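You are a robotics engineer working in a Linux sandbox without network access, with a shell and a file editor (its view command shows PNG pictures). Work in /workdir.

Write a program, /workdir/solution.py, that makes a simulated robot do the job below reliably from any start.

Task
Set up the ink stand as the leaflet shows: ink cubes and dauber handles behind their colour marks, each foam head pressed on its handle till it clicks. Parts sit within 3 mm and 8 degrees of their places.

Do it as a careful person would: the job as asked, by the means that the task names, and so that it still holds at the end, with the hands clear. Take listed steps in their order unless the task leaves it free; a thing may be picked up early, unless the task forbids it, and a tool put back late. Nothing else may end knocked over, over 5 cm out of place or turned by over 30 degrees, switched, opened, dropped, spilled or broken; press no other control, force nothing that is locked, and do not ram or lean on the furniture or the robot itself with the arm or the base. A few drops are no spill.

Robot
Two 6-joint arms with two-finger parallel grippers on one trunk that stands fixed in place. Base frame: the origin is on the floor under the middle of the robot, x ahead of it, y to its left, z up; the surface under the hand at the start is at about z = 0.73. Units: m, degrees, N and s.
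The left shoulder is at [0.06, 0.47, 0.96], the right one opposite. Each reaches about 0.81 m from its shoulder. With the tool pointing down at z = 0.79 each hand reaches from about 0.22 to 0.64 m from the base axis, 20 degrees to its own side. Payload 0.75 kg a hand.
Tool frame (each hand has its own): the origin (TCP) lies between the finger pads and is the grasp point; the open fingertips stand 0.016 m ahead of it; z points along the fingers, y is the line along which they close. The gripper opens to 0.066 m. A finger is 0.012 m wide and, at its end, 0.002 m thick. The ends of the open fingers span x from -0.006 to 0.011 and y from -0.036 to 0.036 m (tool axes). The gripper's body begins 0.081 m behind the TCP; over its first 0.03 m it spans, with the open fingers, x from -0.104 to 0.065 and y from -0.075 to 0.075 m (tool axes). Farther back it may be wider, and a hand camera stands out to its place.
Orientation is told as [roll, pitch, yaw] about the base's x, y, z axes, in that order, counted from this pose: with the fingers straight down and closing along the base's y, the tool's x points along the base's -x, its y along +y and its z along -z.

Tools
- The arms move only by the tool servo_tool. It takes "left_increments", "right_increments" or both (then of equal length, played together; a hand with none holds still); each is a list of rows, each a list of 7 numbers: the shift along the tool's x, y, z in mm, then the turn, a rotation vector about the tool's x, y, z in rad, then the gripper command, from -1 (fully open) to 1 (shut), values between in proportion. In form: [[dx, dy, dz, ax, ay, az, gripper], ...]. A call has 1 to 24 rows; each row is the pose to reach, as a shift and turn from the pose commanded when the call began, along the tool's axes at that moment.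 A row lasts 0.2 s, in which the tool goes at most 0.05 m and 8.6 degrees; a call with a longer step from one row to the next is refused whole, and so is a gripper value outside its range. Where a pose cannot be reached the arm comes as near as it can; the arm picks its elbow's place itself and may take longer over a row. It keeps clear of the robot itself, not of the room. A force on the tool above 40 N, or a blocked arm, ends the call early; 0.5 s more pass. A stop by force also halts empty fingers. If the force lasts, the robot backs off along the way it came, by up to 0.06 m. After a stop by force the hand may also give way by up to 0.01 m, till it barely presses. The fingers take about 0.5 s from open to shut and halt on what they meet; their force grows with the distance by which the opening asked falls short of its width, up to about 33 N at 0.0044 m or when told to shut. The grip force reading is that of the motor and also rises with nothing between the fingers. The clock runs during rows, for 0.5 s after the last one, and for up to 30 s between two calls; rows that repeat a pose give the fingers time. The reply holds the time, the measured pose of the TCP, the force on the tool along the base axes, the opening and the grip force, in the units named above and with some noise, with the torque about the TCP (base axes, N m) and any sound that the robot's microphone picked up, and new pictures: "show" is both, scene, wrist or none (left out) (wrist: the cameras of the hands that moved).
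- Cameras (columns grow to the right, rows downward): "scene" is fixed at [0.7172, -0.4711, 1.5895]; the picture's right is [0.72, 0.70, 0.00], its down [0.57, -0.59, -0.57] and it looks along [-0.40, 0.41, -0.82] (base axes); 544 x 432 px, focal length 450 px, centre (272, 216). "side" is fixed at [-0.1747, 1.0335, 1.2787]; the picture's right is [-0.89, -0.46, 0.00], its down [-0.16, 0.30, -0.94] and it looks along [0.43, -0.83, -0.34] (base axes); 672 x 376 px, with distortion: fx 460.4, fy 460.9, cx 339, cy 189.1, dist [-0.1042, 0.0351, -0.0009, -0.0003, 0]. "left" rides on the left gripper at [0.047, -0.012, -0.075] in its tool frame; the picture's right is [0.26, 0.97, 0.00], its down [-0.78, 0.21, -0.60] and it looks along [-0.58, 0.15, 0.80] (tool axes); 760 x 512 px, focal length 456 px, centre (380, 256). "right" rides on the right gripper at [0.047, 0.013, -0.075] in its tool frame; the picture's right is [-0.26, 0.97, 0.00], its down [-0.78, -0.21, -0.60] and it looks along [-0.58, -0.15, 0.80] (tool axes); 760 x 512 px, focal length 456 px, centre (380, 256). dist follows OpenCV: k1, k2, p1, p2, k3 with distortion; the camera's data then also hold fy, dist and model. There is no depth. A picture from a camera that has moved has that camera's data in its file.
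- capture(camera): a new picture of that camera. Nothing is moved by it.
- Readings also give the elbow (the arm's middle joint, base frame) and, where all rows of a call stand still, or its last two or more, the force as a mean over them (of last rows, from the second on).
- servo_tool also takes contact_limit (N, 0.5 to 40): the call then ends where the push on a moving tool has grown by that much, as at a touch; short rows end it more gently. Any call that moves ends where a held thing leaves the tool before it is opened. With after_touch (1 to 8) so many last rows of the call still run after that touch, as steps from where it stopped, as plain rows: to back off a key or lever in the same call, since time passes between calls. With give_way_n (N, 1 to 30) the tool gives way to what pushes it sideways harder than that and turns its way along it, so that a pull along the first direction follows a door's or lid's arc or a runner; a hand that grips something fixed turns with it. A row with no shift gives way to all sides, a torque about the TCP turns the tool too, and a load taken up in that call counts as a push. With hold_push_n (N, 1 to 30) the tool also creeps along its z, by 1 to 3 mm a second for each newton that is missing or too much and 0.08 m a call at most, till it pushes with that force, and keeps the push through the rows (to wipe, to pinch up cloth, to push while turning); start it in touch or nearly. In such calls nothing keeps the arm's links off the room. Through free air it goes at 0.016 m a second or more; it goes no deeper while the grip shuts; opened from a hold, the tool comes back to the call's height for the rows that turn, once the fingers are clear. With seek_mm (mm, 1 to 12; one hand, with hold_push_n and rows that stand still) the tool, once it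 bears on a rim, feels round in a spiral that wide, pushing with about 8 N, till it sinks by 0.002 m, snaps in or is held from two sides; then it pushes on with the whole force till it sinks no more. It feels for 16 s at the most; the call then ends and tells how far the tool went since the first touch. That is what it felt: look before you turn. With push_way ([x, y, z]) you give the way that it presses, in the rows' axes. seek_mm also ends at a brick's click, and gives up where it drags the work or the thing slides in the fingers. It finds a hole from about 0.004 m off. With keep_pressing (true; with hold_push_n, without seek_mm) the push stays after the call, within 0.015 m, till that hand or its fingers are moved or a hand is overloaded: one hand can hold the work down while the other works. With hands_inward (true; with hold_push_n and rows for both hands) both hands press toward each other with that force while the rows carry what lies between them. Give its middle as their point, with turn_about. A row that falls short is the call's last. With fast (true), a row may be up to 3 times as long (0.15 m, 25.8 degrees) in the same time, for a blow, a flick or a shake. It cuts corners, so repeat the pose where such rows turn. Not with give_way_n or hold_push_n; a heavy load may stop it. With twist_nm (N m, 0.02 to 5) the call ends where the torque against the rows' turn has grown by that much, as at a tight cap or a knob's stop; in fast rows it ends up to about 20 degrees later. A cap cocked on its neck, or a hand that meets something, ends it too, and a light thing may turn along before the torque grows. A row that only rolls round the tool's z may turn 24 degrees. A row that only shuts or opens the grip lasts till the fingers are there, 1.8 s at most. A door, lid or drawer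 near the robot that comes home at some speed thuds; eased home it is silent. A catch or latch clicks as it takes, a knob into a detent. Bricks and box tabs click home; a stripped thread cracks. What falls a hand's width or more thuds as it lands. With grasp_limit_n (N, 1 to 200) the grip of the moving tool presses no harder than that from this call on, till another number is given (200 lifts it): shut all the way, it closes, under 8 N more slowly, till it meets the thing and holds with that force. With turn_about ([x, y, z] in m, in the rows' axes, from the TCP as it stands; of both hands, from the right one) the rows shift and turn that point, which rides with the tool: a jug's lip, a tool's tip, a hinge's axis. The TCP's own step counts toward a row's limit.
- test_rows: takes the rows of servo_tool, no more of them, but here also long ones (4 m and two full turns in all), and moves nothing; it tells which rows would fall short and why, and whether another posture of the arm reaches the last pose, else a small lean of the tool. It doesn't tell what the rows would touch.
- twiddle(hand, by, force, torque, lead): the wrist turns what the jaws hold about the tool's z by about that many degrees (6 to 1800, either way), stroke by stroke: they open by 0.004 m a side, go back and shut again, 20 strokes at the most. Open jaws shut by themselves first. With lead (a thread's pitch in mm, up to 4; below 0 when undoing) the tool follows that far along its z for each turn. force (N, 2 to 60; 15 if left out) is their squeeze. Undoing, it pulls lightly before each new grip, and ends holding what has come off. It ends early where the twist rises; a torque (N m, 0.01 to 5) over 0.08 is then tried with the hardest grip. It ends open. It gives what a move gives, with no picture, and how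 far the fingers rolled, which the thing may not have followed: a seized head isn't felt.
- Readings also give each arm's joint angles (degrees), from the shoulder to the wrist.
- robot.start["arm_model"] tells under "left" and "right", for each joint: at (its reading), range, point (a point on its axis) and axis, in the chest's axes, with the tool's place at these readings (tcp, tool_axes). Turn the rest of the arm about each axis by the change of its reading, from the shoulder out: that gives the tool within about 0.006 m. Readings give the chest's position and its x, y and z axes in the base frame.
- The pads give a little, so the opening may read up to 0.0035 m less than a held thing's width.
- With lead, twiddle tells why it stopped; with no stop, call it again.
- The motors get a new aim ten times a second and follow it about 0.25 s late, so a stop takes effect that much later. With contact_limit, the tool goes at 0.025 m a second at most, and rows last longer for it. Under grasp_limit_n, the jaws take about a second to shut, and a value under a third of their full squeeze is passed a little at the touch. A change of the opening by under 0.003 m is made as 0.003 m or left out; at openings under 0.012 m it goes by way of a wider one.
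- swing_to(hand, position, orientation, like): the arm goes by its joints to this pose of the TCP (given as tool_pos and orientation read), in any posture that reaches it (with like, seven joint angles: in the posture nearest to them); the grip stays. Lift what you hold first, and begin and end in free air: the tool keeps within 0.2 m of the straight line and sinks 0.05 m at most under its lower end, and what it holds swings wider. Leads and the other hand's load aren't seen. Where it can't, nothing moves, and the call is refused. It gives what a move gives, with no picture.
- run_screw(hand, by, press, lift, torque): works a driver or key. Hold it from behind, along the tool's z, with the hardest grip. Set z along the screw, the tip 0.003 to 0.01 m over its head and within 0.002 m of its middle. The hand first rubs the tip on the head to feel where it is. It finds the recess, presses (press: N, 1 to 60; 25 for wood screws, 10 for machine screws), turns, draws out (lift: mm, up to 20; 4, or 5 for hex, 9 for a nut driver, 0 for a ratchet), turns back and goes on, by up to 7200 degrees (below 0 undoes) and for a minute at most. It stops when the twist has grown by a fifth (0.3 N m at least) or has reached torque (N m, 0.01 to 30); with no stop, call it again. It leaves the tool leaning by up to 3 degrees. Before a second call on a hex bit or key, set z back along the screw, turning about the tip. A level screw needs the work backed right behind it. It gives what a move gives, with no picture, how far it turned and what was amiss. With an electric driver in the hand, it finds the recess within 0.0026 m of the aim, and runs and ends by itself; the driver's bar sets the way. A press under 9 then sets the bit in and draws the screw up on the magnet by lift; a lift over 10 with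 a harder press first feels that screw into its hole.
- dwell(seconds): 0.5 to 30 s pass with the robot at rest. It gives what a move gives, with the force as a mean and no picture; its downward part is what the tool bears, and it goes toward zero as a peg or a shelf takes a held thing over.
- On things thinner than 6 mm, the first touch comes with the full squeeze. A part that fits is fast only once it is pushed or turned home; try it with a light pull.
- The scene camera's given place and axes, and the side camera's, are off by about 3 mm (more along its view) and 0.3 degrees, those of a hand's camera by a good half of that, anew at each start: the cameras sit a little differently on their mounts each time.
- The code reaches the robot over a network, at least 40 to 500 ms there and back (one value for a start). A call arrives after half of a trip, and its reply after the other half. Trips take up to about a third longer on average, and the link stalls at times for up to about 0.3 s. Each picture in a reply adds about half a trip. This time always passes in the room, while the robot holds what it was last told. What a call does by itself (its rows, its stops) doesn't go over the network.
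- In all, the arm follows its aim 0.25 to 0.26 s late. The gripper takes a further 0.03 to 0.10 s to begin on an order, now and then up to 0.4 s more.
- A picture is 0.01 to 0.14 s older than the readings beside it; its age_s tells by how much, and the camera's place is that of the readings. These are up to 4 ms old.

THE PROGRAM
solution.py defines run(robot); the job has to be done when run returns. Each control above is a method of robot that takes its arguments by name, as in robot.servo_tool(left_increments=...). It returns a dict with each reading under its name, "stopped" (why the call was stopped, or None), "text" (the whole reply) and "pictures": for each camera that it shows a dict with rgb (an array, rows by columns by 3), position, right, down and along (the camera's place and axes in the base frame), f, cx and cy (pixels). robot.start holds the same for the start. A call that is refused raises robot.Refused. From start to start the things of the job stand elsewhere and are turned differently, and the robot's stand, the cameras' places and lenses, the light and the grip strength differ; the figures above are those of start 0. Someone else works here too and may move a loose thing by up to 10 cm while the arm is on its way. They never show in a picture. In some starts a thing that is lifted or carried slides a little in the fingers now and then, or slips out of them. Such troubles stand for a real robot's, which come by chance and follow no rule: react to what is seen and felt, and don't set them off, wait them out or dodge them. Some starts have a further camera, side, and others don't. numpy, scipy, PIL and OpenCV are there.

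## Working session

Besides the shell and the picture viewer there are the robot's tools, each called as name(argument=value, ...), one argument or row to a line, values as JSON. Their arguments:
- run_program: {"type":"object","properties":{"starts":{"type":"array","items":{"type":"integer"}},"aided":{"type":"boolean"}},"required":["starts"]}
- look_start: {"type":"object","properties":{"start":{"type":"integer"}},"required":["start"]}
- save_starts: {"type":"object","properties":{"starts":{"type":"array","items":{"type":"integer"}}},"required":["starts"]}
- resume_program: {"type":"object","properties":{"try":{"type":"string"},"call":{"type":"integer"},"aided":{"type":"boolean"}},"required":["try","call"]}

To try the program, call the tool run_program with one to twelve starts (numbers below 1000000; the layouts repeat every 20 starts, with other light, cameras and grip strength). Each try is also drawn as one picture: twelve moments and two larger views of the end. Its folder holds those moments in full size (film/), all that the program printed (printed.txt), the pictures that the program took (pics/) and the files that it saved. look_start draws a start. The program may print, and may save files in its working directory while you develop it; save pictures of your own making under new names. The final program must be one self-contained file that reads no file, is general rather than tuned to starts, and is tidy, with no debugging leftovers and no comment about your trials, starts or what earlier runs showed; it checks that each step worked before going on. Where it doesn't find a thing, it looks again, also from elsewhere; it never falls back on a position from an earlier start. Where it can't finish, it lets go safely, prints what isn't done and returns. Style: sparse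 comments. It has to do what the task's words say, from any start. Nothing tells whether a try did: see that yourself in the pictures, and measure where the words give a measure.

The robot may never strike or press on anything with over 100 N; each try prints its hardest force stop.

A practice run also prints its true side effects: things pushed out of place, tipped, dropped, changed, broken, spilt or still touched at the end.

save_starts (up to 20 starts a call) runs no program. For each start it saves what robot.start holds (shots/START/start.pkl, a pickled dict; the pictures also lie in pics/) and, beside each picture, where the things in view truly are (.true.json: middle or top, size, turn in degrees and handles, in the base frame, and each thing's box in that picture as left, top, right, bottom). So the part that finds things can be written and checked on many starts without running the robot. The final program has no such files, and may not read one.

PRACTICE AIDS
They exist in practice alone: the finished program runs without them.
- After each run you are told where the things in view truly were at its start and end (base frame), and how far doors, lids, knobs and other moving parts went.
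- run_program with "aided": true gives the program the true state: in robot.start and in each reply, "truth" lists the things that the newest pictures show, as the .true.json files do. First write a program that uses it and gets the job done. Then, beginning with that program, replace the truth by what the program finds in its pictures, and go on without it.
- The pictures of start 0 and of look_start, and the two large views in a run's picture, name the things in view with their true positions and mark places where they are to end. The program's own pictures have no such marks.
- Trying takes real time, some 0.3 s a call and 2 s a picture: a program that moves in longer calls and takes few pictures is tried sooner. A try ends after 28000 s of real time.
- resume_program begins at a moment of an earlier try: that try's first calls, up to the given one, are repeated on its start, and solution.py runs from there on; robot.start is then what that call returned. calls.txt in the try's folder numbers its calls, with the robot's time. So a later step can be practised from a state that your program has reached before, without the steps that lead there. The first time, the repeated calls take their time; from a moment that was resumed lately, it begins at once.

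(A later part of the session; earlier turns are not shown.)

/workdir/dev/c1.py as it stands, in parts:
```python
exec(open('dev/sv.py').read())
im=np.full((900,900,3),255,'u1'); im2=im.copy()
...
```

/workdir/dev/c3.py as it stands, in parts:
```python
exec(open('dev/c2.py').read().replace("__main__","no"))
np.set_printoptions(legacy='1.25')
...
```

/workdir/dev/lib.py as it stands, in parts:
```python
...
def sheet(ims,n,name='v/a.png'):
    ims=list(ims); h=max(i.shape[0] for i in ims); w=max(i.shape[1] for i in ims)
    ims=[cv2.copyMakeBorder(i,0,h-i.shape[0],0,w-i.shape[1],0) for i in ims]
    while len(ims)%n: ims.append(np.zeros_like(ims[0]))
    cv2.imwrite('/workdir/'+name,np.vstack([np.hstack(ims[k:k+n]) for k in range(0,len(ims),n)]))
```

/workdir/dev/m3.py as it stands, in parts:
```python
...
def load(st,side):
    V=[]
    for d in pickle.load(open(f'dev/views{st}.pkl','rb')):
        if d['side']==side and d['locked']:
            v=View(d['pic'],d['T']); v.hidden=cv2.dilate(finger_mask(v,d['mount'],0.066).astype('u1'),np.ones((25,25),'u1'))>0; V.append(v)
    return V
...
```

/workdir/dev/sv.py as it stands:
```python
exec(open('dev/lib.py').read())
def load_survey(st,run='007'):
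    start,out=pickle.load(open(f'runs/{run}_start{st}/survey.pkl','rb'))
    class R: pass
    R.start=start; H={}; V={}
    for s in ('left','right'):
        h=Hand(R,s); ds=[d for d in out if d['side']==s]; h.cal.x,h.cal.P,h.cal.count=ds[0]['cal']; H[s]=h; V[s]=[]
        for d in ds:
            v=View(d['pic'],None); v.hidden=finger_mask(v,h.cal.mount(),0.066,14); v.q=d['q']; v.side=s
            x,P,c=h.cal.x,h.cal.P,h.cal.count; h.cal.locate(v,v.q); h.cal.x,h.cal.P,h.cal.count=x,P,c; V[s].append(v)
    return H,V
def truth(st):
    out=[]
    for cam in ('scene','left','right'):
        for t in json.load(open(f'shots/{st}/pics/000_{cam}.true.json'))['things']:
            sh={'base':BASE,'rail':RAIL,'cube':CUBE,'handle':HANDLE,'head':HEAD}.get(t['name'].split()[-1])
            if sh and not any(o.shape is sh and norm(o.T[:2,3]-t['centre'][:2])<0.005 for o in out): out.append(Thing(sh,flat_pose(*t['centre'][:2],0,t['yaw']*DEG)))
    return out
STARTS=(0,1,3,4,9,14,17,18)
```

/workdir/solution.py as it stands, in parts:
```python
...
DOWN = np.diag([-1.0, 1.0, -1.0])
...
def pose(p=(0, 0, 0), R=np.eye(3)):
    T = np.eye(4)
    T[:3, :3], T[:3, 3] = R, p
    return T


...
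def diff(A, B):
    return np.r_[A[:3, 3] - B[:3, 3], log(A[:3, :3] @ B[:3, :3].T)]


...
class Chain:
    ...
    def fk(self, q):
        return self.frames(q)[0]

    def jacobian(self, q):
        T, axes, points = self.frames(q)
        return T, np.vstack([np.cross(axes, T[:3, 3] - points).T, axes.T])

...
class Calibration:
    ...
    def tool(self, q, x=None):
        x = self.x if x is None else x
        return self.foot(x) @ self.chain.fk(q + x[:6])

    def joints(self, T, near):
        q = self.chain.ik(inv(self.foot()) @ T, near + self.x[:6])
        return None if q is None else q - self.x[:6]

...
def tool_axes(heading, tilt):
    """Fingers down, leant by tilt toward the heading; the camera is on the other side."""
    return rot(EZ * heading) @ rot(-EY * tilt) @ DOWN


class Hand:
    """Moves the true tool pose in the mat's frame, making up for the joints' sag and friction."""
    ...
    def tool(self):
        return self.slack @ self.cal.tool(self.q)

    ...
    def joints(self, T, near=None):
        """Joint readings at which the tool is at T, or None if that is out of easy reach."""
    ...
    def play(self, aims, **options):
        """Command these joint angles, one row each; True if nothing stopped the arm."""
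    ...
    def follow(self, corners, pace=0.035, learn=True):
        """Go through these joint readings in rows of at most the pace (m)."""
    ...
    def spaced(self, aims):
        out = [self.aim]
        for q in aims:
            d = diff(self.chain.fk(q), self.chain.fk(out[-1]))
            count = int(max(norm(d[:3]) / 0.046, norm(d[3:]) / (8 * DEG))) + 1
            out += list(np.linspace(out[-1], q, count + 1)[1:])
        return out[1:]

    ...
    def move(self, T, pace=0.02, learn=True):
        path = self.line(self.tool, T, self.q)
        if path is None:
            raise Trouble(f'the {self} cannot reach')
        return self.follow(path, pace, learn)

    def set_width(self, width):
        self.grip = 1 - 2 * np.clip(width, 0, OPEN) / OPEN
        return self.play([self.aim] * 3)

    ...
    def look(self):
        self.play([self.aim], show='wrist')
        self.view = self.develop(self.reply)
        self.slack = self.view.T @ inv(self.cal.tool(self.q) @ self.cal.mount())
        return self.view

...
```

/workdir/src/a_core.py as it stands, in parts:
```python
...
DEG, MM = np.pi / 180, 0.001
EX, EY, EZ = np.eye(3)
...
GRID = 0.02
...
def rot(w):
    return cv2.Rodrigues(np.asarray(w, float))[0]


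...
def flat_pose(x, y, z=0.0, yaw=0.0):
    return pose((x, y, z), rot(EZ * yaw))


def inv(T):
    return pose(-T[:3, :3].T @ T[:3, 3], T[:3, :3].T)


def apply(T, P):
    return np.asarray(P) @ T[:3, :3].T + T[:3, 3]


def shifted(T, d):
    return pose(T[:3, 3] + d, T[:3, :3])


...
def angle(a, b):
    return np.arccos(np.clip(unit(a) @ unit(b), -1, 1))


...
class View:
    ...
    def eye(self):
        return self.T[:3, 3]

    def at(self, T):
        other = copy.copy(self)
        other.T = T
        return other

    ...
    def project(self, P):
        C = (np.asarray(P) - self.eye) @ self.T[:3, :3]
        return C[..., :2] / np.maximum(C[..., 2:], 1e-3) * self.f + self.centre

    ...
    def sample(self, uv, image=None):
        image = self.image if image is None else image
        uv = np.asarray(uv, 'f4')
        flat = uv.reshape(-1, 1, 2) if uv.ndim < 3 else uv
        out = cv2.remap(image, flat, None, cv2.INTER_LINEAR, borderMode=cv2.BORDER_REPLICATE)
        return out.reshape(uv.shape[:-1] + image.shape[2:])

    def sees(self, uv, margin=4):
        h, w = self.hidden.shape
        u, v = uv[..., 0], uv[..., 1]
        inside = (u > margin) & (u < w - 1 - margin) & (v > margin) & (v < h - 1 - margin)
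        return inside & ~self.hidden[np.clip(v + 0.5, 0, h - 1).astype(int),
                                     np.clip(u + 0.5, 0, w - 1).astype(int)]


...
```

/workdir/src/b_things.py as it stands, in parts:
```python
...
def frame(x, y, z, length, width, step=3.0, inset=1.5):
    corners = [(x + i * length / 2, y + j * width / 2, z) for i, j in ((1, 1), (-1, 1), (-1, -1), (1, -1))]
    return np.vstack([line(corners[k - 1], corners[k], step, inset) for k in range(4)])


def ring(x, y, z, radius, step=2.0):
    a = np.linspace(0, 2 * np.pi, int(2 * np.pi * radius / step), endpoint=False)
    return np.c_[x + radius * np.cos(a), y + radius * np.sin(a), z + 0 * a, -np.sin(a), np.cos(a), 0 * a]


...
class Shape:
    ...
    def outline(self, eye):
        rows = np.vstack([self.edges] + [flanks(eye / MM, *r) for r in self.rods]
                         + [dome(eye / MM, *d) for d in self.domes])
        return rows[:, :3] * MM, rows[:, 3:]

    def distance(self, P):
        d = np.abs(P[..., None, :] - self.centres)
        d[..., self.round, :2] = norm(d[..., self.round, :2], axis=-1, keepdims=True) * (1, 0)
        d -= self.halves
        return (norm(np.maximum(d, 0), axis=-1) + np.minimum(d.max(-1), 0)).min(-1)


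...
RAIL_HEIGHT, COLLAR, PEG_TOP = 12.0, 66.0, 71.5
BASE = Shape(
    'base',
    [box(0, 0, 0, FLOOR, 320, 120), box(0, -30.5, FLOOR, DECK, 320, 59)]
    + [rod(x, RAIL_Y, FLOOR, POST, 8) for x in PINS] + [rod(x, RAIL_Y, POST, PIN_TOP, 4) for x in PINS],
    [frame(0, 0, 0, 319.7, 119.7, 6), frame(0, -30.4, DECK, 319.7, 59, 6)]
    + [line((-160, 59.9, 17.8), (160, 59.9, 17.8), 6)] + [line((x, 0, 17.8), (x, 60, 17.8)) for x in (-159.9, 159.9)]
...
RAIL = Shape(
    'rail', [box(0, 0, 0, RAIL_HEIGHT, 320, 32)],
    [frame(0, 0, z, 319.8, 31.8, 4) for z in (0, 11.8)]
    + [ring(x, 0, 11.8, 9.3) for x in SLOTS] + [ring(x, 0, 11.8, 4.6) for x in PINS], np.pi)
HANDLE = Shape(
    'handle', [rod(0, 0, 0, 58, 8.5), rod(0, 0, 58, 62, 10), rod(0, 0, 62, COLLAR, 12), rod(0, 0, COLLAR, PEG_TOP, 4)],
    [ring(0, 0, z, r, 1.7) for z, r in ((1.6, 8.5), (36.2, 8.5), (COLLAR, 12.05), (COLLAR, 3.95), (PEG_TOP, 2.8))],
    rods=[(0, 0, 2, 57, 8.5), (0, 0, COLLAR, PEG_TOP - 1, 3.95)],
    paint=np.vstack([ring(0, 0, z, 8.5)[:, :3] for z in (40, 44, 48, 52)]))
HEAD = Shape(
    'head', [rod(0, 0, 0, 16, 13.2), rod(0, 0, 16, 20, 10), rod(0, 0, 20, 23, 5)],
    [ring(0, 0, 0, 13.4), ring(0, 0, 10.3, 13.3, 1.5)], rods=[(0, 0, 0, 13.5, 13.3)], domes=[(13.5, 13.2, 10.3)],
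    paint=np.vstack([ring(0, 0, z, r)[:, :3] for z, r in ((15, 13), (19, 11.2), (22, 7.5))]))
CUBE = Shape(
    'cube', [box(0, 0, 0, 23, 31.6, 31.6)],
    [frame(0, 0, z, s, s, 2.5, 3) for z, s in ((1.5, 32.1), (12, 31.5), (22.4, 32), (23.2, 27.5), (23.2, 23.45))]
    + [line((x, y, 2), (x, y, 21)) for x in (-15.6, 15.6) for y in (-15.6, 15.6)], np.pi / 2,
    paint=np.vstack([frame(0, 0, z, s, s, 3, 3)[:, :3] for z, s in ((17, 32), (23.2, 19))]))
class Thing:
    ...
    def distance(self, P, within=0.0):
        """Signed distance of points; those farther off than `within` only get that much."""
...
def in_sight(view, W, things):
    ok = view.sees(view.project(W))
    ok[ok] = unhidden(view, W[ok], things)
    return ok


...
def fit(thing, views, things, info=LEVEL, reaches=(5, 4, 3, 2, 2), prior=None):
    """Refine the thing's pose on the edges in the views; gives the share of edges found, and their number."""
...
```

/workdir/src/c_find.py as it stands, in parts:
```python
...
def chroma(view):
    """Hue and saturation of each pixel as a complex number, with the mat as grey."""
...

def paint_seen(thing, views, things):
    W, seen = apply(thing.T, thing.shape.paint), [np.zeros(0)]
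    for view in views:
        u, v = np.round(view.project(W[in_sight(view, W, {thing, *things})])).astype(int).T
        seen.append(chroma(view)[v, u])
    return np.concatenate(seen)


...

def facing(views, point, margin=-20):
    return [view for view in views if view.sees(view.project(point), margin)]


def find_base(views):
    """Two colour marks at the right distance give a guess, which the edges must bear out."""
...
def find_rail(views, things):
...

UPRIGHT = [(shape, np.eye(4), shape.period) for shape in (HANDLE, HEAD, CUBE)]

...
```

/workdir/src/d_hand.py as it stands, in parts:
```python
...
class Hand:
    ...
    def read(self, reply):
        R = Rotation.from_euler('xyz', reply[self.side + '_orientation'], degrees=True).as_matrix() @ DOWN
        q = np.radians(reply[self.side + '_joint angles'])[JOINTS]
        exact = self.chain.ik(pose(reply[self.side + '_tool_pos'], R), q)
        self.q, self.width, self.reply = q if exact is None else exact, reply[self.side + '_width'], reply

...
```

View /workdir/v/s18.png

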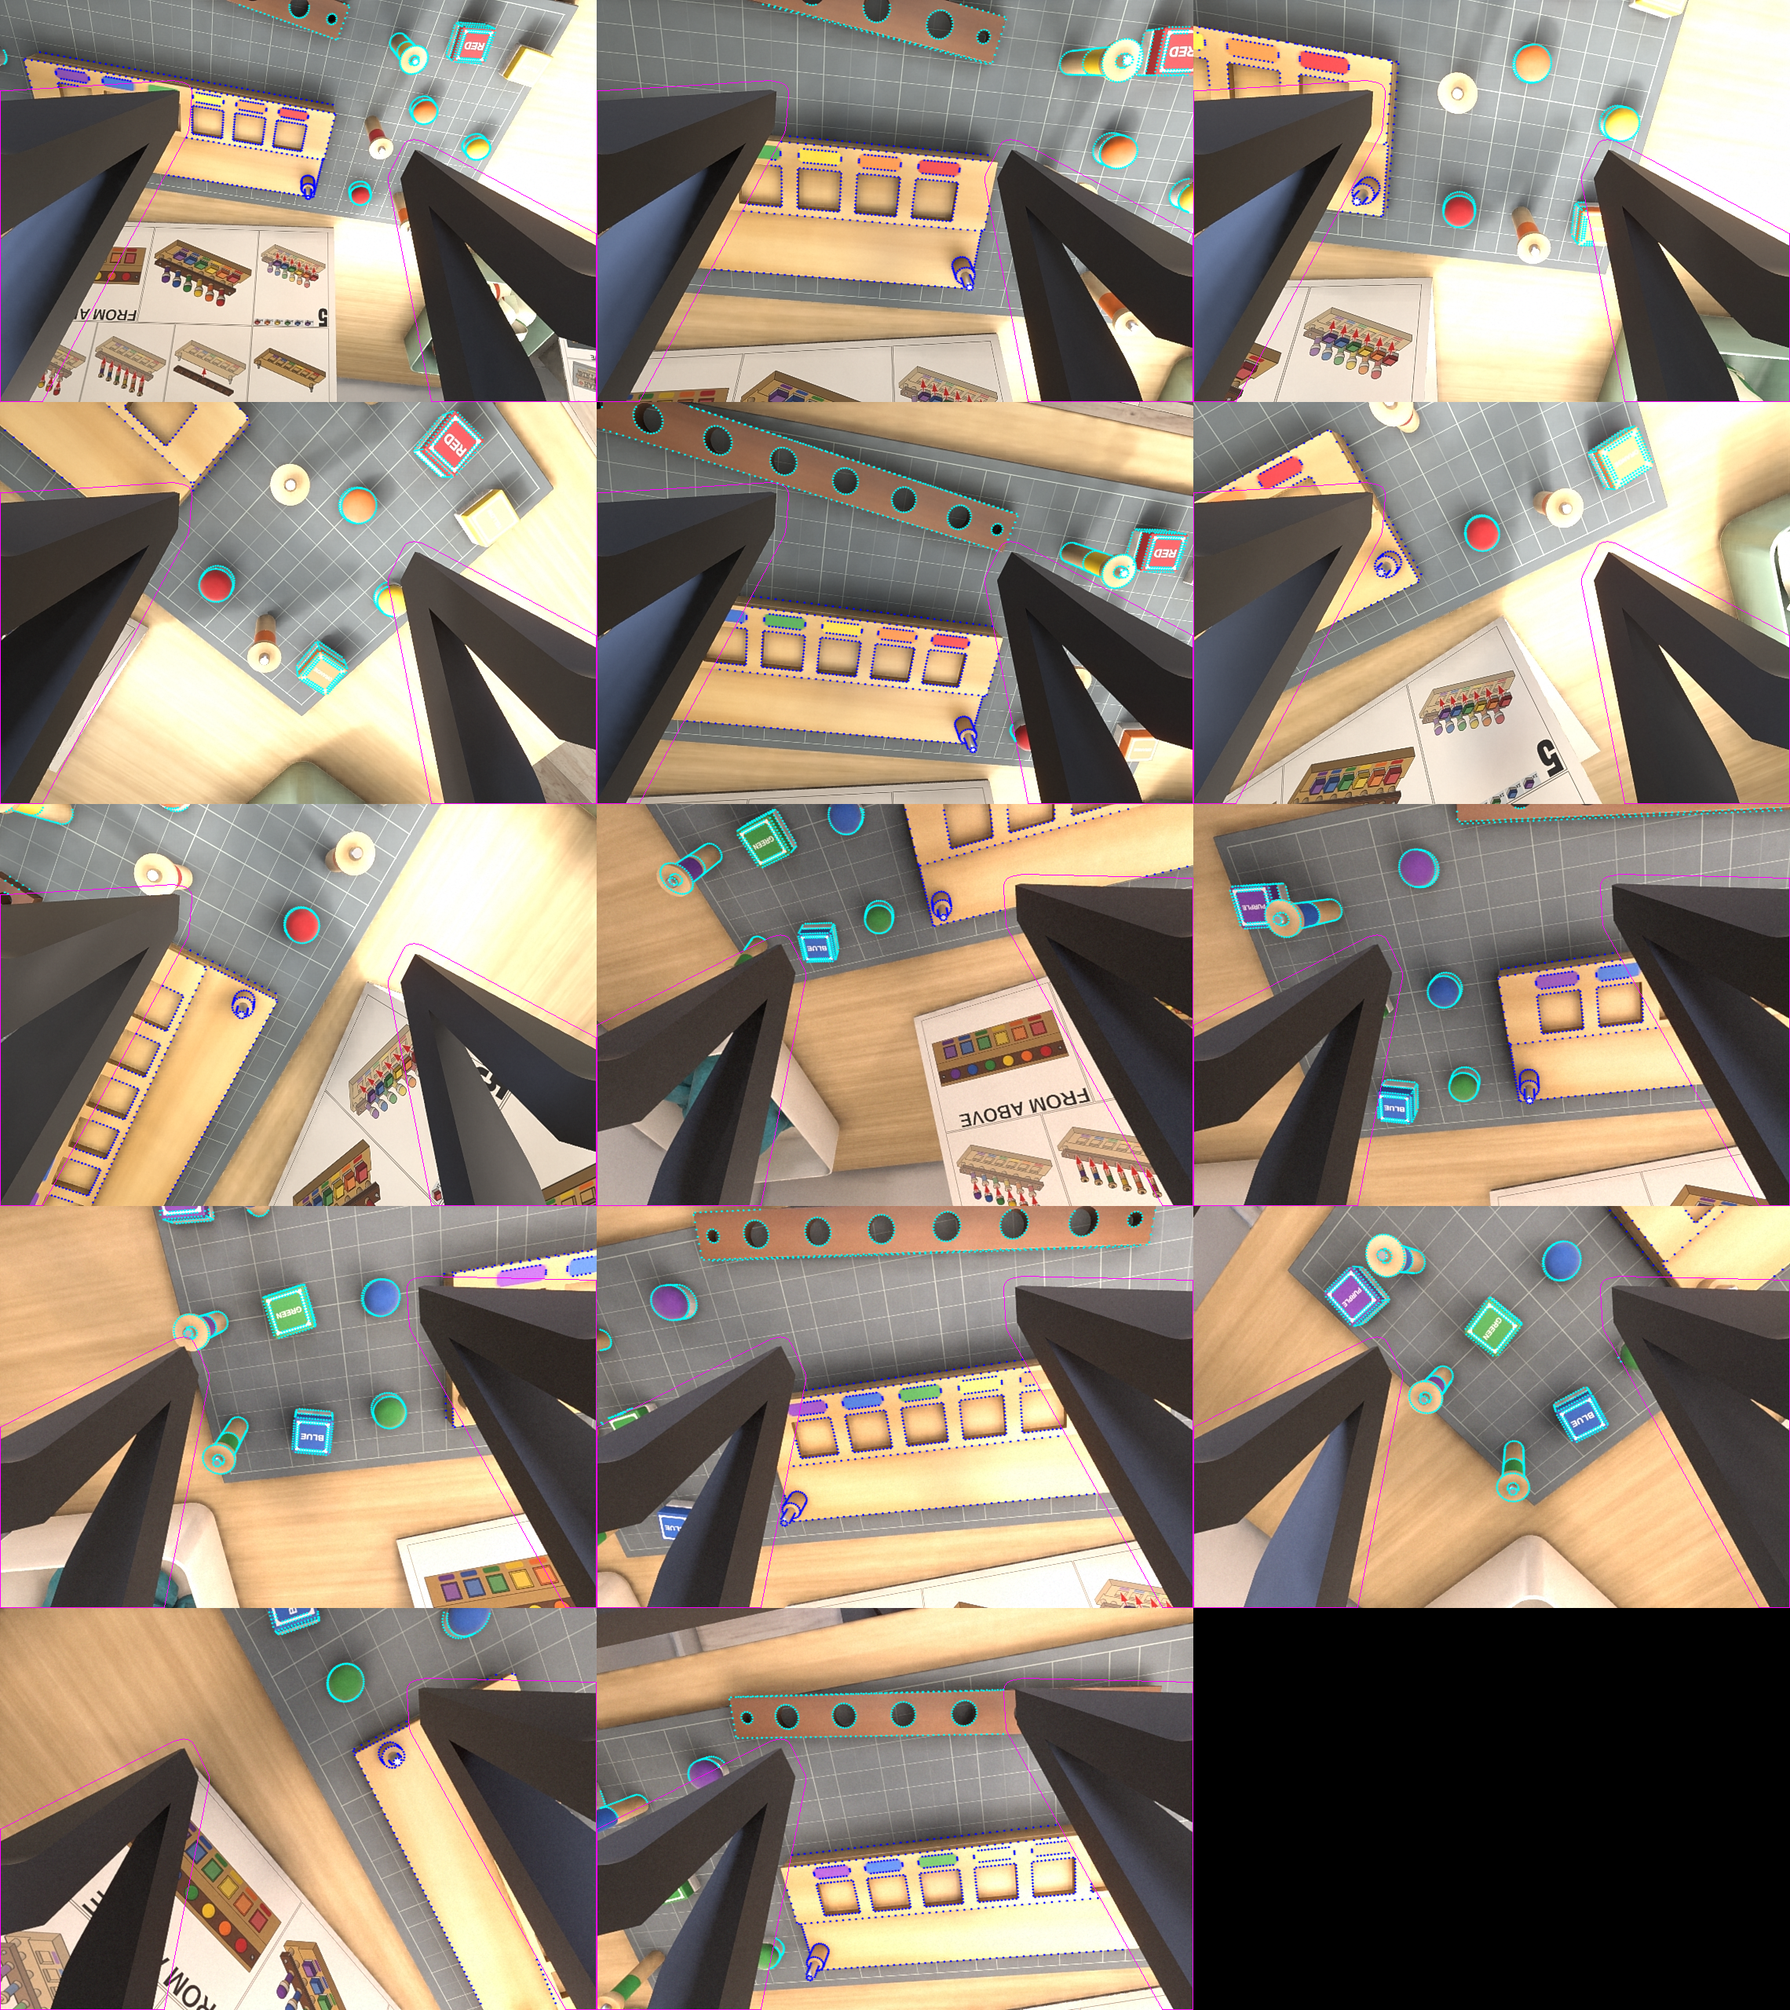

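```bash
cd /workdir && cat > dev/c4.py <<'EOF'
exec(open('dev/sv.py').read())
import os
def scene(st):
    if os.path.exists(f'/tmp/sc{st}.pkl'): 
        V,bT,rT=pickle.load(open(f'/tmp/sc{st}.pkl','rb')); return V,Thing(BASE,bT),Thing(RAIL,rT)
    H,VV=load_survey(st)
    B={s:find_base(V) for s,V in VV.items()}
    d=B['left'].T[:3,3]-B['right'].T[:3,3]; sh=np.round(d/GRID)*GRID
    for v in VV['right']: v.T=shifted(v.T,sh)
    V=[v for s in VV for v in VV[s] if v.locked]; b=B['left']; fit(b,V,[])
    r=find_rail(V,[b])
    pickle.dump((V,b.T,r.T),open(f'/tmp/sc{st}.pkl','wb'))
    return V,b,r
def edge_map(views, cells):
    total, weight = np.zeros(cells.shape[:2], complex), np.zeros(cells.shape[:2])
    for view in views:
        uv = view.project(cells)
        seen = view.sees(uv)
        image = view.sample(uv)
        s = ((cv2.Sobel(image, cv2.CV_32F, 0, 1) + 1j * cv2.Sobel(image, cv2.CV_32F, 1, 0)) ** 2).sum(-1)
        total += seen * s / (np.abs(s) + 90 ** 2)
        weight += seen
    return total / (weight + 0.3)
def corr(E, rows):
    K=np.zeros((61,61),complex)
    np.add.at(K,tuple(np.round(rows[:,:2]+30).astype(int).T),-(rows[:,3]+1j*rows[:,4])**2/len(rows))
    return cv2.filter2D(E.real,-1,K.real)+cv2.filter2D(E.imag,-1,K.imag)
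if __name__=='__main__':
  ims=[]
  for st in map(int,sys.argv[1:]):
    V,b,r=scene(st); t0=time.time()
    xs=np.arange(0.2,0.72,MM); ys=np.arange(-0.58,0.48,MM)
    def cells(z): return np.stack(np.meshgrid(xs,ys,z,indexing='ij'),-1)[:,:,0].astype('f4')
    a=corr(edge_map(V,cells(0.066)),np.vstack([ring(0,0,0,12,0.5)]))
    h=corr(edge_map(V,cells(0.012)),ring(0,0,0,13.4,0.5))
    E=edge_map(V,cells(0.023))
    c=np.max([corr(E,(np.vstack([frame(0,0,0,s,s,0.5) for s in (32,23.5)]).reshape(-1,3)@rot(EZ*y*DEG).T).reshape(-1,6)) for y in range(0,90,6)],0)
    print(time.time()-t0)
    ims.append(np.clip(cv2.dilate(np.dstack([a,h,c]),np.ones((5,5)))*400,0,255).astype('u1'))
  sheet(ims,2)
EOF
(python dev/c4.py 0 4 9 14 >/dev/null & python dev/c4.py 18 1 17 3; wait; python dev/c4.py 18 1 17 3)
```

```text
3.70224666595459
3.267798662185669
3.494162082672119
3.4714431762695312
3.6730458736419678
3.4815330505371094
3.467475414276123
3.5229644775390625
```

View /workdir/v/a.png

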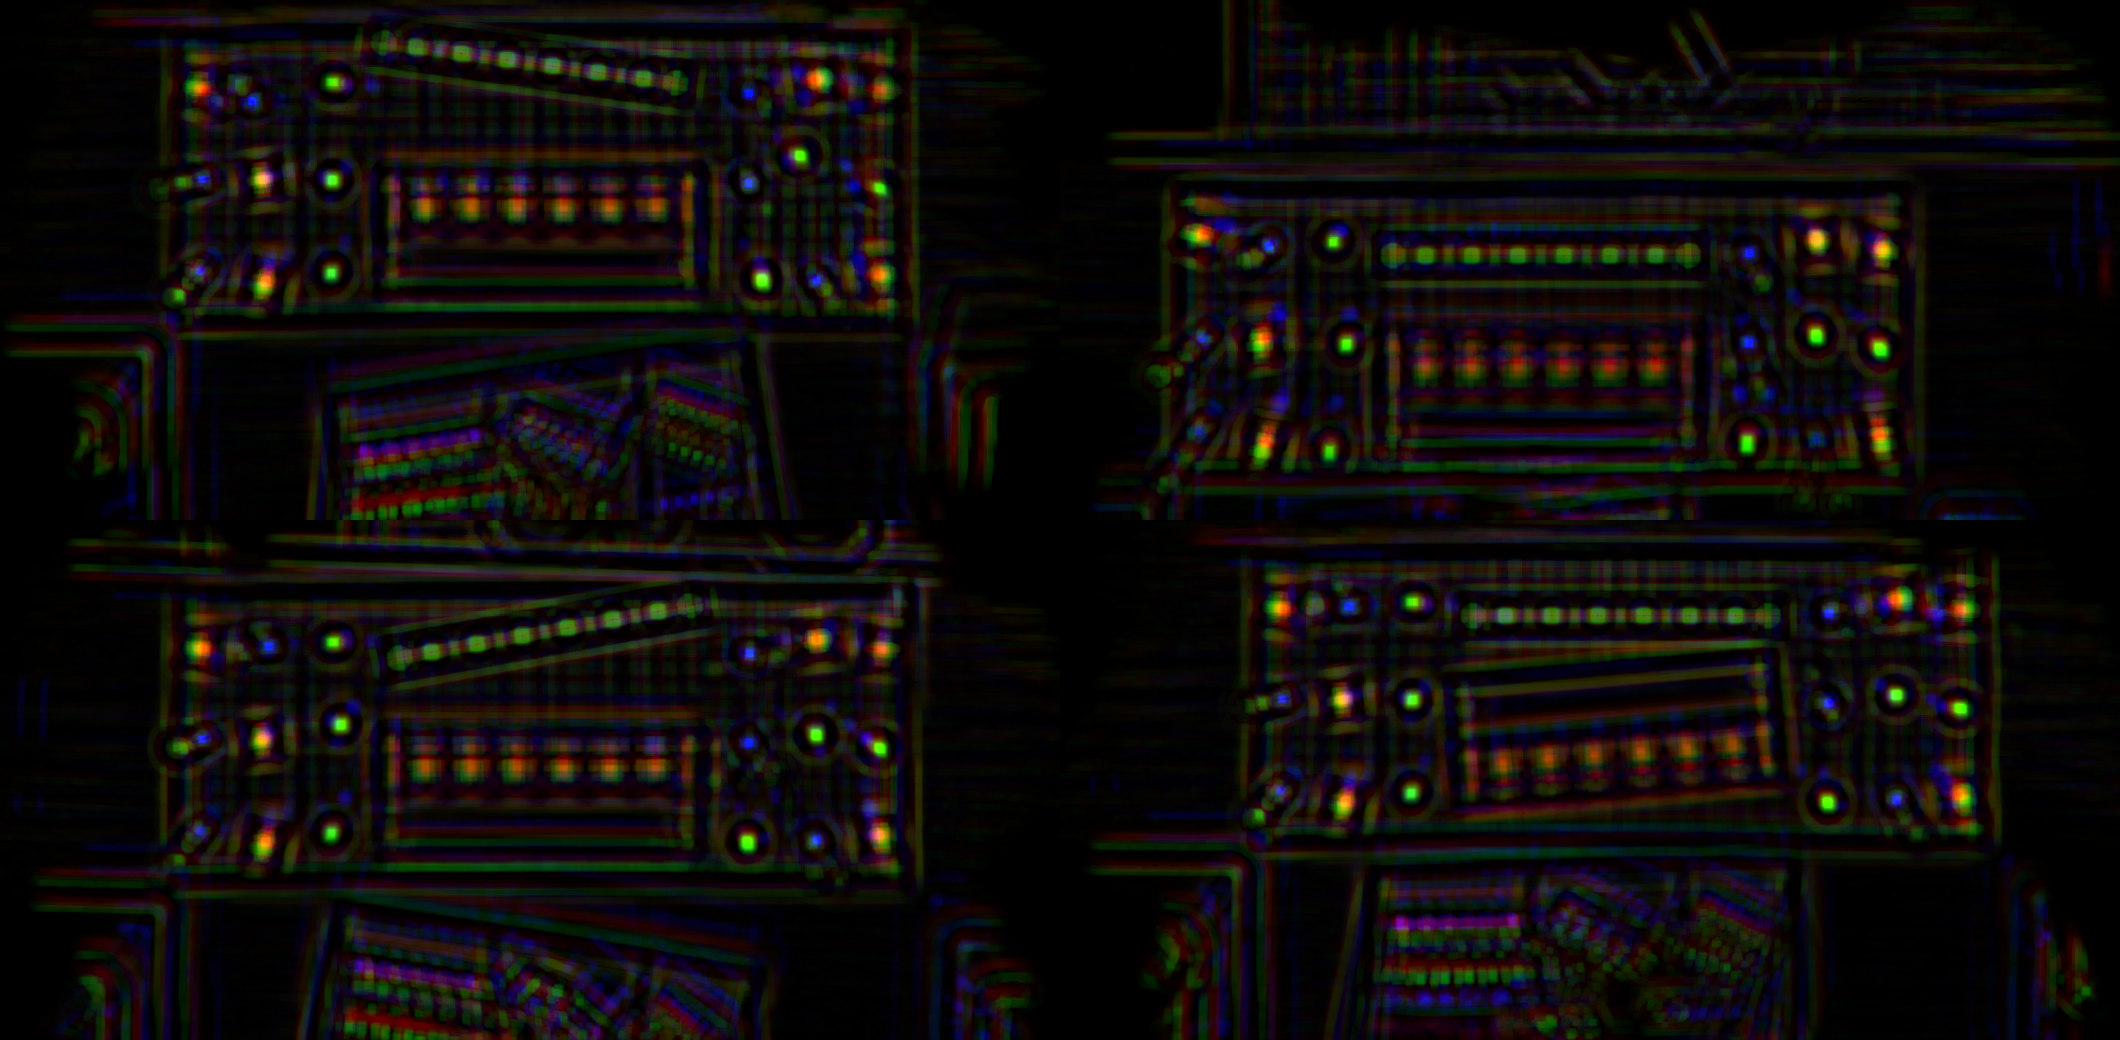

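```bash
cd /workdir && python - <<'EOF'
s=open('src/c_find.py').read()
i=s.index('def paint_seen'); j=s.index('def facing')
s=s[:i]+'''def paint(thing, views, things):
    """Median chroma of the thing's painted faces, and how many samples of them are not overexposed."""
    W, seen, sound = apply(thing.T, thing.shape.paint), [np.zeros(0)], [np.zeros(0, bool)]
    for view in views:
        u, v = np.round(view.project(W[in_sight(view, W, {thing, *things})])).astype(int).T
        seen.append(chroma(view)[v, u])
        sound.append(view.rgb[v, u].max(-1) < 250)
    seen, sound = np.concatenate(seen), np.concatenate(sound)
    seen = seen[sound] if sound.sum() >= 8 else seen
    return (np.median(seen.real) + 1j * np.median(seen.imag) if len(seen) >= 6 else None), sound.sum()


'''+s[j:]
i=s.index('UPRIGHT =')
s=s[:i]+'''# Ways to lie on a flat top: shape, pose, symmetry about the vertical, height of the telling edges.
UPRIGHT = [(HANDLE, np.eye(4), 0, COLLAR * MM), (HEAD, np.eye(4), 0, 0.012), (CUBE, np.eye(4), np.pi / 2, 0.023)]


def edge_map(views, cells):
    """The views' edges, cast on a level grid, as complex numbers with twice the angle of their normal."""
    total, weight = np.zeros(cells.shape[:2], 'c8'), np.full(cells.shape[:2], 0.3, 'f4')
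    for view in views:
        coarse = np.argwhere(view.sees(view.project(cells[::8, ::8]))) * 8
        if len(coarse):
            part = tuple(slice(max(a - 8, 0), b + 8) for a, b in zip(coarse.min(0), coarse.max(0)))
            uv = view.project(cells[part])
            seen, image = view.sees(uv), view.sample(uv)
            s = ((cv2.Sobel(image, cv2.CV_32F, 0, 1) + 1j * cv2.Sobel(image, cv2.CV_32F, 1, 0)) ** 2).sum(-1)
            total[part] += seen * s / (np.abs(s) + 70 ** 2)
            weight[part] += seen
    return total / weight


def likely_poses(rest, level, views, area, things, count):
    shape, T, period, height = rest
    cells = np.stack(np.meshgrid(*(np.arange(a, b, MM) for a, b in area), [level + height], indexing='ij'), -1)[:, :, 0]
    edges, yaws, maps = edge_map(views, cells), np.arange(0, max(period, 1e-6), 6 * DEG), []
    P, D = shape.outline(apply(inv(T), EZ))
    top = np.abs(apply(T, P)[:, 2] - height) < (0.006 if period else 0.0025)
    for yaw in yaws:
        turned, kernel = flat_pose(0, 0, 0, yaw) @ T, np.zeros((91, 91), 'c8')
        along = D[top] @ turned[:2, :3].T @ (1, 1j)
        np.add.at(kernel, tuple(np.round(apply(turned, P[top])[:, :2] / MM + 45).astype(int).T), -along ** 2 / top.sum())
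        maps.append(cv2.filter2D(edges.real, -1, kernel.real) + cv2.filter2D(edges.imag, -1, kernel.imag))
    score = np.max(maps, 0)
    peaks = np.argwhere((score == ndimage.maximum_filter(score, 13)) & (score > 0.08))
    for thing in things:
        peaks = peaks[thing.distance(cells[tuple(peaks.T)] * (1, 1, 0) + EZ * (level + 0.008), 0.007) > 0.006]
    return [flat_pose(*cells[i, j, :2], level, yaws[np.argmax([m[i, j] for m in maps])]) @ T
            for i, j in sorted(peaks, key=lambda p: -score[tuple(p)])[:count]]


def rate(part, views, things):
    views = facing(views, part.middle)
    quality, count = fit(part, views, things, reaches=(4, 3, 2, 2))
    part.paint, _ = paint(part, views, things)
    vivid = 0.8 if part.paint is None else min(1, 0.4 + abs(part.paint) / 0.4)
    part.score = quality * vivid * min(1, 0.5 + count / 120)
    return part.score


def overlap(a, b):
    return min(a.distance(apply(b.T, b.shape.centres), 0.02).min(), b.distance(apply(a.T, a.shape.centres), 0.02).min()) < 0.008


def find_parts(views, things, rests, area, count, level=0.0):
    """Loose parts in the area besides the known things, the surest first."""
    tries = [Thing(rest[0], T) for rest in rests for T in likely_poses(rest, level, views, area, things, count)]
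    found = []
    for part in sorted(tries, key=lambda part: -rate(part, views, things)):
        if part.score > 0.4 and not any(overlap(part, other) for other in things + found):
            if rate(part, views, things + found) > 0.5:
                found.append(part)
    return found
'''
open('src/c_find.py','w').write(s)
EOF
cat > dev/c2.py <<'EOF'
exec(open('dev/c4.py').read().split('def edge_map')[0])
np.set_printoptions(legacy='1.25')
for st in map(int,sys.argv[1:]):
    V,b,r=scene(st); t0=time.time()
    x,y=b.T[:2,3]
    F=find_parts(V,[b,r],UPRIGHT,((x-0.25,x+0.15),(y-0.46,y+0.46)),22)
    print(st,len(F),'t %.1f'%(time.time()-t0))
    for sh in (HANDLE,HEAD,CUBE):
        print('   ',sh.name,[(round(p.score,2),None if p.paint is None else (int(np.angle(p.paint)/DEG%360),round(abs(p.paint),2)),paint(p,V,F)[1]) for p in sorted(F,key=lambda p:np.angle(p.paint or 1)%6.283) if p.shape is sh])
EOF
(python dev/c2.py 0 4 9 14 >/tmp/a.txt & python dev/c2.py 18 1 17 3; wait; cat /tmp/a.txt)
```

```text
18 18 t 3.6
    handle [(0.84, (31, 0.74), 70), (0.84, (47, 0.67), 136), (0.86, (75, 0.86), 127), (0.68, (150, 0.58), 108), (0.8, (245, 0.72), 104), (0.76, (320, 0.48), 132)]
    head [(0.8, (27, 0.8), 403), (0.82, (47, 0.67), 157), (0.76, (77, 0.97), 67), (0.68, (146, 0.37), 415), (0.76, (253, 0.42), 421), (0.74, (317, 0.37), 242)]
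    cube [(0.84, (26, 0.78), 97), (0.75, (50, 0.91), 51), (0.62, (76, 0.98), 30), (0.89, (150, 0.46), 144), (0.86, (246, 0.71), 214), (0.81, (316, 0.47), 99)]
1 18 t 3.6
    handle [(0.85, (20, 0.89), 176), (0.81, (52, 1.02), 181), (0.83, (76, 0.8), 171), (0.79, (137, 0.5), 120), (0.73, (254, 0.45), 115), (0.75, (317, 0.54), 118)]
    head [(0.63, (26, 0.75), 249), (0.76, (48, 0.76), 585), (0.74, (76, 0.76), 541), (0.61, (140, 0.33), 382), (0.67, (251, 0.45), 486), (0.72, (315, 0.36), 289)]
    cube [(0.88, (24, 0.83), 265), (0.82, (57, 0.95), 184), (0.82, (77, 0.87), 163), (0.74, (155, 0.59), 132), (0.82, (241, 0.73), 160), (0.81, (315, 0.64), 93)]
17 18 t 3.7
    handle [(0.84, (27, 0.93), 242), (0.81, (50, 0.93), 138), (0.83, (77, 0.89), 163), (0.72, (153, 0.6), 160), (0.8, (251, 0.49), 171), (0.77, (316, 0.44), 87)]
    head [(0.68, (28, 0.78), 458), (0.76, (51, 0.66), 389), (0.73, (77, 0.62), 185), (0.67, (143, 0.34), 435), (0.75, (252, 0.47), 446), (0.76, (312, 0.38), 294)]
    cube [(0.87, (25, 0.68), 81), (0.77, (53, 0.59), 109), (0.72, (81, 0.35), 140), (0.81, (148, 0.51), 130), (0.86, (242, 0.77), 225), (0.88, (317, 0.66), 168)]
3 18 t 3.3
    handle [(0.75, (49, 0.57), 45), (0.8, (51, 0.91), 160), (0.79, (77, 1.12), 108), (0.66, (146, 0.57), 110), (0.82, (248, 0.59), 141), (0.73, (321, 0.43), 139)]
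    head [(0.68, (27, 0.76), 604), (0.8, (48, 0.74), 226), (0.74, (76, 0.82), 200), (0.69, (143, 0.36), 434), (0.69, (253, 0.43), 456), (0.73, (318, 0.36), 259)]
    cube [(0.81, (25, 1.14), 134), (0.75, (52, 0.96), 94), (0.78, (87, 0.52), 45), (0.87, (145, 0.42), 148), (0.85, (244, 0.72), 218), (0.87, (317, 0.55), 143)]
0 18 t 3.7
    handle [(0.85, (30, 0.92), 248), (0.84, (54, 1.06), 194), (0.84, (77, 0.94), 175), (0.65, (147, 0.59), 108), (0.8, (247, 0.61), 138), (0.77, (325, 0.42), 123)]
    head [(0.73, (27, 0.7), 489), (0.79, (48, 0.69), 339), (0.76, (76, 0.79), 157), (0.67, (141, 0.34), 512), (0.75, (253, 0.45), 394), (0.73, (318, 0.42), 245)]
    cube [(0.84, (26, 0.76), 109), (0.75, (48, 0.75), 91), (0.77, (74, 0.72), 81), (0.83, (143, 0.45), 143), (0.82, (244, 0.72), 208), (0.85, (317, 0.69), 141)]
4 18 t 3.4
    handle [(0.83, (28, 0.95), 200), (0.77, (53, 1.07), 216), (0.78, (72, 0.72), 147), (0.74, (135, 0.5), 116), (0.7, (251, 0.56), 111), (0.66, (324, 0.46), 111)]
    head [(0.67, (27, 0.68), 473), (0.7, (48, 0.74), 294), (0.67, (76, 0.75), 427), (0.56, (141, 0.34), 446), (0.66, (255, 0.4), 253), (0.68, (317, 0.39), 237)]
    cube [(0.84, (26, 0.83), 225), (0.74, (56, 0.77), 175), (0.8, (80, 0.76), 211), (0.72, (151, 0.59), 114), (0.73, (243, 0.74), 131), (0.8, (316, 0.66), 45)]
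9 19 t 3.5
    handle [(0.87, (30, 0.82), 111), (0.84, (49, 0.84), 172), (0.87, (77, 1.0), 93), (0.81, (144, 0.63), 66), (0.81, (242, 0.68), 110), (0.78, (320, 0.64), 149)]
    head [(0.75, (27, 0.79), 529), (0.83, (47, 0.64), 195), (0.66, (68, 0.38), 38), (0.83, (75, 0.77), 139), (0.69, (143, 0.36), 489), (0.73, (252, 0.47), 339), (0.69, (318, 0.38), 326)]
    cube [(0.89, (26, 0.9), 67), (0.8, (48, 0.82), 78), (0.76, (77, 1.15), 34), (0.88, (146, 0.48), 159), (0.9, (244, 0.75), 86), (0.82, (323, 0.74), 107)]
14 18 t 3.9
    handle [(0.82, (29, 0.88), 223), (0.78, (49, 0.76), 138), (0.83, (76, 0.9), 197), (0.62, (139, 0.53), 115), (0.75, (246, 0.64), 251), (0.78, (329, 0.4), 124)]
    head [(0.71, (27, 0.71), 472), (0.73, (49, 0.73), 469), (0.75, (75, 0.6), 232), (0.6, (140, 0.33), 511), (0.68, (253, 0.44), 400), (0.68, (316, 0.42), 422)]
    cube [(0.83, (25, 1.0), 181), (0.74, (57, 0.67), 113), (0.75, (83, 0.61), 149), (0.83, (151, 0.42), 132), (0.79, (245, 0.69), 184), (0.78, (317, 0.65), 189)]
```

```bash
cd /workdir && python - <<'EOF'
import json,glob
names={}
for st in range(20):
    ys=[]
    seen=set()
    for cam in ('scene','left','right','side'):
        try: d=json.load(open(f'shots/{st}/pics/000_{cam}.true.json'))
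        except: continue
        for t in d['things']:
            k=(t['name'],round(t.get('centre',[0,0])[0],2),round(t.get('centre',[0,0])[1],2))
            if k in seen: continue
            seen.add(k)
            if 'cube' in t['name']: ys.append(round(t['yaw']))
            elif not any(w in t['name'] for w in ('handle','head','rail','base')): names.setdefault(t['name'],[]).append((st,t.get('centre'),t.get('size')))
    print(st,ys)
for k,v in names.items(): print(k,v[:6])
EOF
cat > dev/press0.py <<'EOF'

import pickle
def run(robot):
    hands = [Hand(robot, s) for s in ('left', 'right')]
    def park(h): h.follow([h.joints(pose((0.30, h.sign * 0.34, 0.27), tool_axes(-h.sign * 20 * DEG, 0)))])
    park(hands[0]); h = hands[1]; LOG = []
    for p, hd, t in (((0.36, -0.25, 0.21), 0, -15), ((0.40, -0.2, 0.21), 60, 3), ((0.36, -0.12, 0.21), 30, -10), ((0.37, -0.14, 0.15), 30, 10)):
        h.follow([h.joints(pose(p, tool_axes(hd * DEG, t * DEG)))]); v = h.look()
    print(v.locked, h.cal.count)
    h.set_width(0)
    def rec(tag):
        r = h.reply
        LOG.append((tag, h.aim.copy(), h.q.copy(), np.r_[r['right_ft_force'], r['right_torque']], h.tool, r['stopped'], h.chain.jacobian(h.q)[1]))
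        if r['stopped']: print(tag, r['stopped'])
    K = np.array([80, 80, 80, 10, 10, 10.])
    for tilt in (0, 25):
        R = tool_axes(40 * DEG, tilt * DEG)
        T = pose((0.375, -0.14, 0.06), R)
        h.move(T); h.look()
        h.move(shifted(T, (0, 0, -0.035)))
        for k in range(4): h.move(shifted(T, (0, 0, -0.04)), 0.005); rec('hover')
        h.move(shifted(T, (0, 0, -0.046)), 0.003, False); rec('touch')
        q0 = h.q.copy(); J = h.chain.jacobian(q0)[1]
        for F in (0, 4, 8, 12, 16, 20):
            aim = q0 - h.sag + J.T @ np.array([0, 0, -F, 0, 0, 0]) / K
            h.play(h.spaced([aim]) + [aim] * 3); rec(f'F{F}')
        h.look(); rec('look')
        print('slack', np.round(diff(h.tool, h.cal.tool(h.q)) * ([1e3] * 3 + [1 / DEG] * 3), 2))
        for j in range(5):
            for s in (1, -1):
                a = aim + s * np.eye(6)[j] * (2 if j < 3 else 5) * DEG
                h.play(h.spaced([a]) + [a] * 3); rec(f'j{j}{s}')
        a = q0 - h.sag
        h.play(h.spaced([a]) + [a]); rec('off')
        h.move(T); h.move(T); rec('up')
    h.move(shifted(T, (0, 0, -0.035)))
    h.play(h.spaced([h.joints(shifted(T, (0, 0, -0.09))) - h.sag]), contact_limit=8); rec('limit')
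    print(h.reply['text'])
    h.play([h.aim] * 4); rec('after')
    h.move(T, learn=False); rec('up'); print(np.round(diff(h.tool, T) * 1e3, 1))
    q = h.joints(shifted(T, (0, 0, 0.03))); A = h.chain.fk(q - h.sag)
    r = robot.swing_to(hand='right', position=[*map(float, A[:3, 3])], orientation=[*map(float, Rotation.from_matrix(A[:3, :3] @ DOWN).as_euler('xyz', degrees=True))])
    h.read(r); h.aim = q - h.sag; rec('swing'); print(r['text'])
    print(np.round((h.q - q) / DEG, 2))
    for d in (0, 0.03, 0):
        h.move(shifted(T, (0, 0, d)), learn=False); rec('up'); print(np.round(diff(h.tool, shifted(T, (0, 0, d))) * 1e3, 1))
    pickle.dump(LOG, open('log.pkl', 'wb'))
EOF
cat src/*.py dev/press0.py > solution.py
```

```text
0 [-83, -83, -95, -82, -103, -95]
1 [-83, -83, -95, -82, -103, -19]
2 [-83, -83, -95, -82, -103, -95]
3 [-83, -83, -95, -81, -102, -95]
4 [-23, -83, -95, -81, -102, -94]
5 [-83, -83, -96, -82, -103, -95]
6 [-83, -83, -95, -82, -103, -95]
7 [-83, -83, -95, -82, -103, -95]
8 [-83, -83, -95, -82, -103, -95]
9 [-83, -83, -96, -82, -103, -95]
10 [-83, -83, -95, -82, -103, -95]
11 [-83, -83, -95, -82, -103, -95]
12 [-83, -83, -95, -82, -103, -95]
13 [-83, -83, -95, -82, -102, -95]
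14 [-83, -83, -95, -82, -103, -95]
15 [-82, -82, -94, -81, -101, -94]
16 [-83, -83, -95, -82, -15, -95]
17 [-82, -82, -94, -80, -101, -94]
18 [-83, -83, -95, -82, -103, -95]
19 [-82, -82, -95, -81, -102, -94]
```

run_program(
  starts=[0],
)

```text
start 0: the program crashed; ended at 60 s after 40 calls; force stops 12, the hardest at 63 N; side effects: none; picture: runs/008_start0/film.png
truly, at the start (base frame, m): ink stand base middle [0.48, -0.02, 0.765], turned -90.0 degrees; dauber rail middle [0.324, -0.023, 0.745], turned -114.0 degrees; ink cube middle [0.329, 0.256, 0.75], turned -83.0 degrees; dauber handle middle [0.432, 0.188, 0.775], turned -90.0 degrees; ink cube middle [0.524, 0.319, 0.75], turned -83.0 degrees; dauber handle middle [0.53, 0.256, 0.775], turned -90.0 degrees; ink cube middle [0.339, 0.321, 0.75], turned -95.0 degrees; dauber handle middle [0.343, 0.189, 0.775], turned -90.0 degrees; ink cube middle [0.429, -0.298, 0.75], turned -82.0 degrees; dauber handle middle [0.521, -0.362, 0.775], turned -90.0 degrees; ink cube middle [0.531, -0.295, 0.75], turned -103.0 degrees; dauber handle middle [0.336, -0.292, 0.775], turned -90.0 degrees; ink cube middle [0.338, -0.359, 0.75], turned -95.0 degrees; dauber handle middle [0.429, -0.359, 0.775], turned -90.0 degrees; foam head middle [0.531, 0.187, 0.751], turned -90.0 degrees; foam head middle [0.424, 0.255, 0.751], turned -90.0 degrees
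truly, at the end (base frame, m): ink stand base middle [0.48, -0.02, 0.765], turned -90.0 degrees; dauber rail middle [0.324, -0.023, 0.745], turned -114.0 degrees; ink cube middle [0.329, 0.256, 0.75], turned -83.0 degrees; dauber handle middle [0.432, 0.188, 0.775], turned -90.0 degrees; ink cube middle [0.524, 0.319, 0.75], turned -83.0 degrees; dauber handle middle [0.53, 0.256, 0.775], turned -90.0 degrees; ink cube middle [0.339, 0.321, 0.75], turned -95.0 degrees; dauber handle middle [0.343, 0.189, 0.775], turned -90.0 degrees; ink cube middle [0.429, -0.298, 0.75], turned -82.0 degrees; dauber handle middle [0.521, -0.362, 0.775], turned -90.0 degrees; ink cube middle [0.531, -0.295, 0.75], turned -103.0 degrees; dauber handle middle [0.336, -0.292, 0.775], turned -90.0 degrees; ink cube middle [0.338, -0.359, 0.75], turned -95.0 degrees; dauber handle middle [0.429, -0.359, 0.775], turned -90.0 degrees; foam head middle [0.531, 0.187, 0.751], turned -90.0 degrees; foam head middle [0.424, 0.255, 0.751], turned -90.0 degrees
): the force on the tool passed its limit at 46 N (the readings are from after the stop); the commanded pose is now the measured one
F20 stopped in row 3 (right hand): the force on the tool passed its limit at 54 N (the readings are from after the stop); the commanded pose is now the measured one
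slack [-0.07  0.07 -0.25  0.06 -0.02  0.03]
j01 stopped in row 3 (right hand): the force on the tool passed its limit at 50 N (the readings are from after the stop); the commanded pose is now the measured one
j0-1 stopped in row 3 (right hand): the force on the tool passed its limit at 60 N (the readings are from after the stop); the commanded pose is now the measured one
j11 stopped in row 4 (right hand): the force on the tool passed its limit at 47 N (the readings are from after the stop); the commanded pose is now the measured one
j1-1 stopped in row 4 (right hand): the force on the tool passed its limit at 52 N (the readings are from after the stop); the commanded pose is now the measured one
j21 stopped in row 4 (right hand): the force on the tool passed its limit at 63 N (the readings are from after the stop); the commanded pose is now the measured one
j2-1 stopped in row 3 (right hand): the force on the tool passed its limit at 48 N (the readings are from after the stop); the commanded pose is now the measured one
j31 stopped in row 3 (right hand): the force on the tool passed its limit at 59 N (the readings are from after the stop); the commanded pose is now the measured one
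j3-1 stopped in row 3 (right hand): the force on the tool passed its limit at 55 N (the readings are from after the stop); the commanded pose is now the measured one
j41 stopped in row 4 (right hand): the force on the tool passed its limit at 47 N (the readings are from after the stop); the commanded pose is now the measured one
j4-1 stopped in row 3 (right hand): the force on the tool passed its limit at 53 N (the readings are from after the stop); the commanded pose is now the measured one
Traceback (most recent call last):
  File "solution.py", line 882, in run
    h.move(shifted(T, (0, 0, -0.035)))
    ~~~~~~^^^^^^^^^^^^^^^^^^^^^^^^^^^^
  File "solution.py", line 844, in move
    raise Trouble(f'the {self} cannot reach')
<run_path>.Trouble: the right hand cannot reach
```

```bash
cd /workdir && head -c 1500 runs/008_start0/printed.txt; echo; ls runs/008_start0; cut -c1-420 runs/008_start0/calls.txt | sed -n 8,26p
```

```text
True 5
F16 stopped in row 2 (right hand): the force on the tool passed its limit at 46 N (the readings are from after the stop); the commanded pose is now the measured one
F20 stopped in row 3 (right hand): the force on the tool passed its limit at 54 N (the readings are from after the stop); the commanded pose is now the measured one
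slack [-0.07  0.07 -0.25  0.06 -0.02  0.03]
j01 stopped in row 3 (right hand): the force on the tool passed its limit at 50 N (the readings are from after the stop); the commanded pose is now the measured one
j0-1 stopped in row 3 (right hand): the force on the tool passed its limit at 60 N (the readings are from after the stop); the commanded pose is now the measured one
j11 stopped in row 4 (right hand): the force on the tool passed its limit at 47 N (the readings are from after the stop); the commanded pose is now the measured one
j1-1 stopped in row 4 (right hand): the force on the tool passed its limit at 52 N (the readings are from after the stop); the commanded pose is now the measured one
j21 stopped in row 4 (right hand): the force on the tool passed its limit at 63 N (the readings are from after the stop); the commanded pose is now the measured one
j2-1 stopped in row 3 (right hand): the force on the tool passed its limit at 48 N (the readings are from after the stop); the commanded pose is now the measured one
j31 stopped in row 3 (right hand): the force on the tool passed its limit at 59 N (the readings are from after the stop); the 
calls.txt
film
film.png
pics
printed.txt
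solution.py
8 16.6 s servo_tool
9 17.4 s servo_tool
10 19.3 s servo_tool
11 21.6 s servo_tool
12 22.4 s servo_tool
13 24.1 s servo_tool
14 25.4 s servo_tool
15 26.4 s servo_tool
16 27.5 s servo_tool
17 28.6 s servo_tool
18 30.1 s servo_tool
19 31.5 s servo_tool
20 33.0 s servo_tool
21 34.5 s servo_tool
22 35.9 s servo_tool
23 36.9 s servo_tool
24 38.2 s servo_tool
25 39.0 s servo_tool
26 40.5 s servo_tool
```

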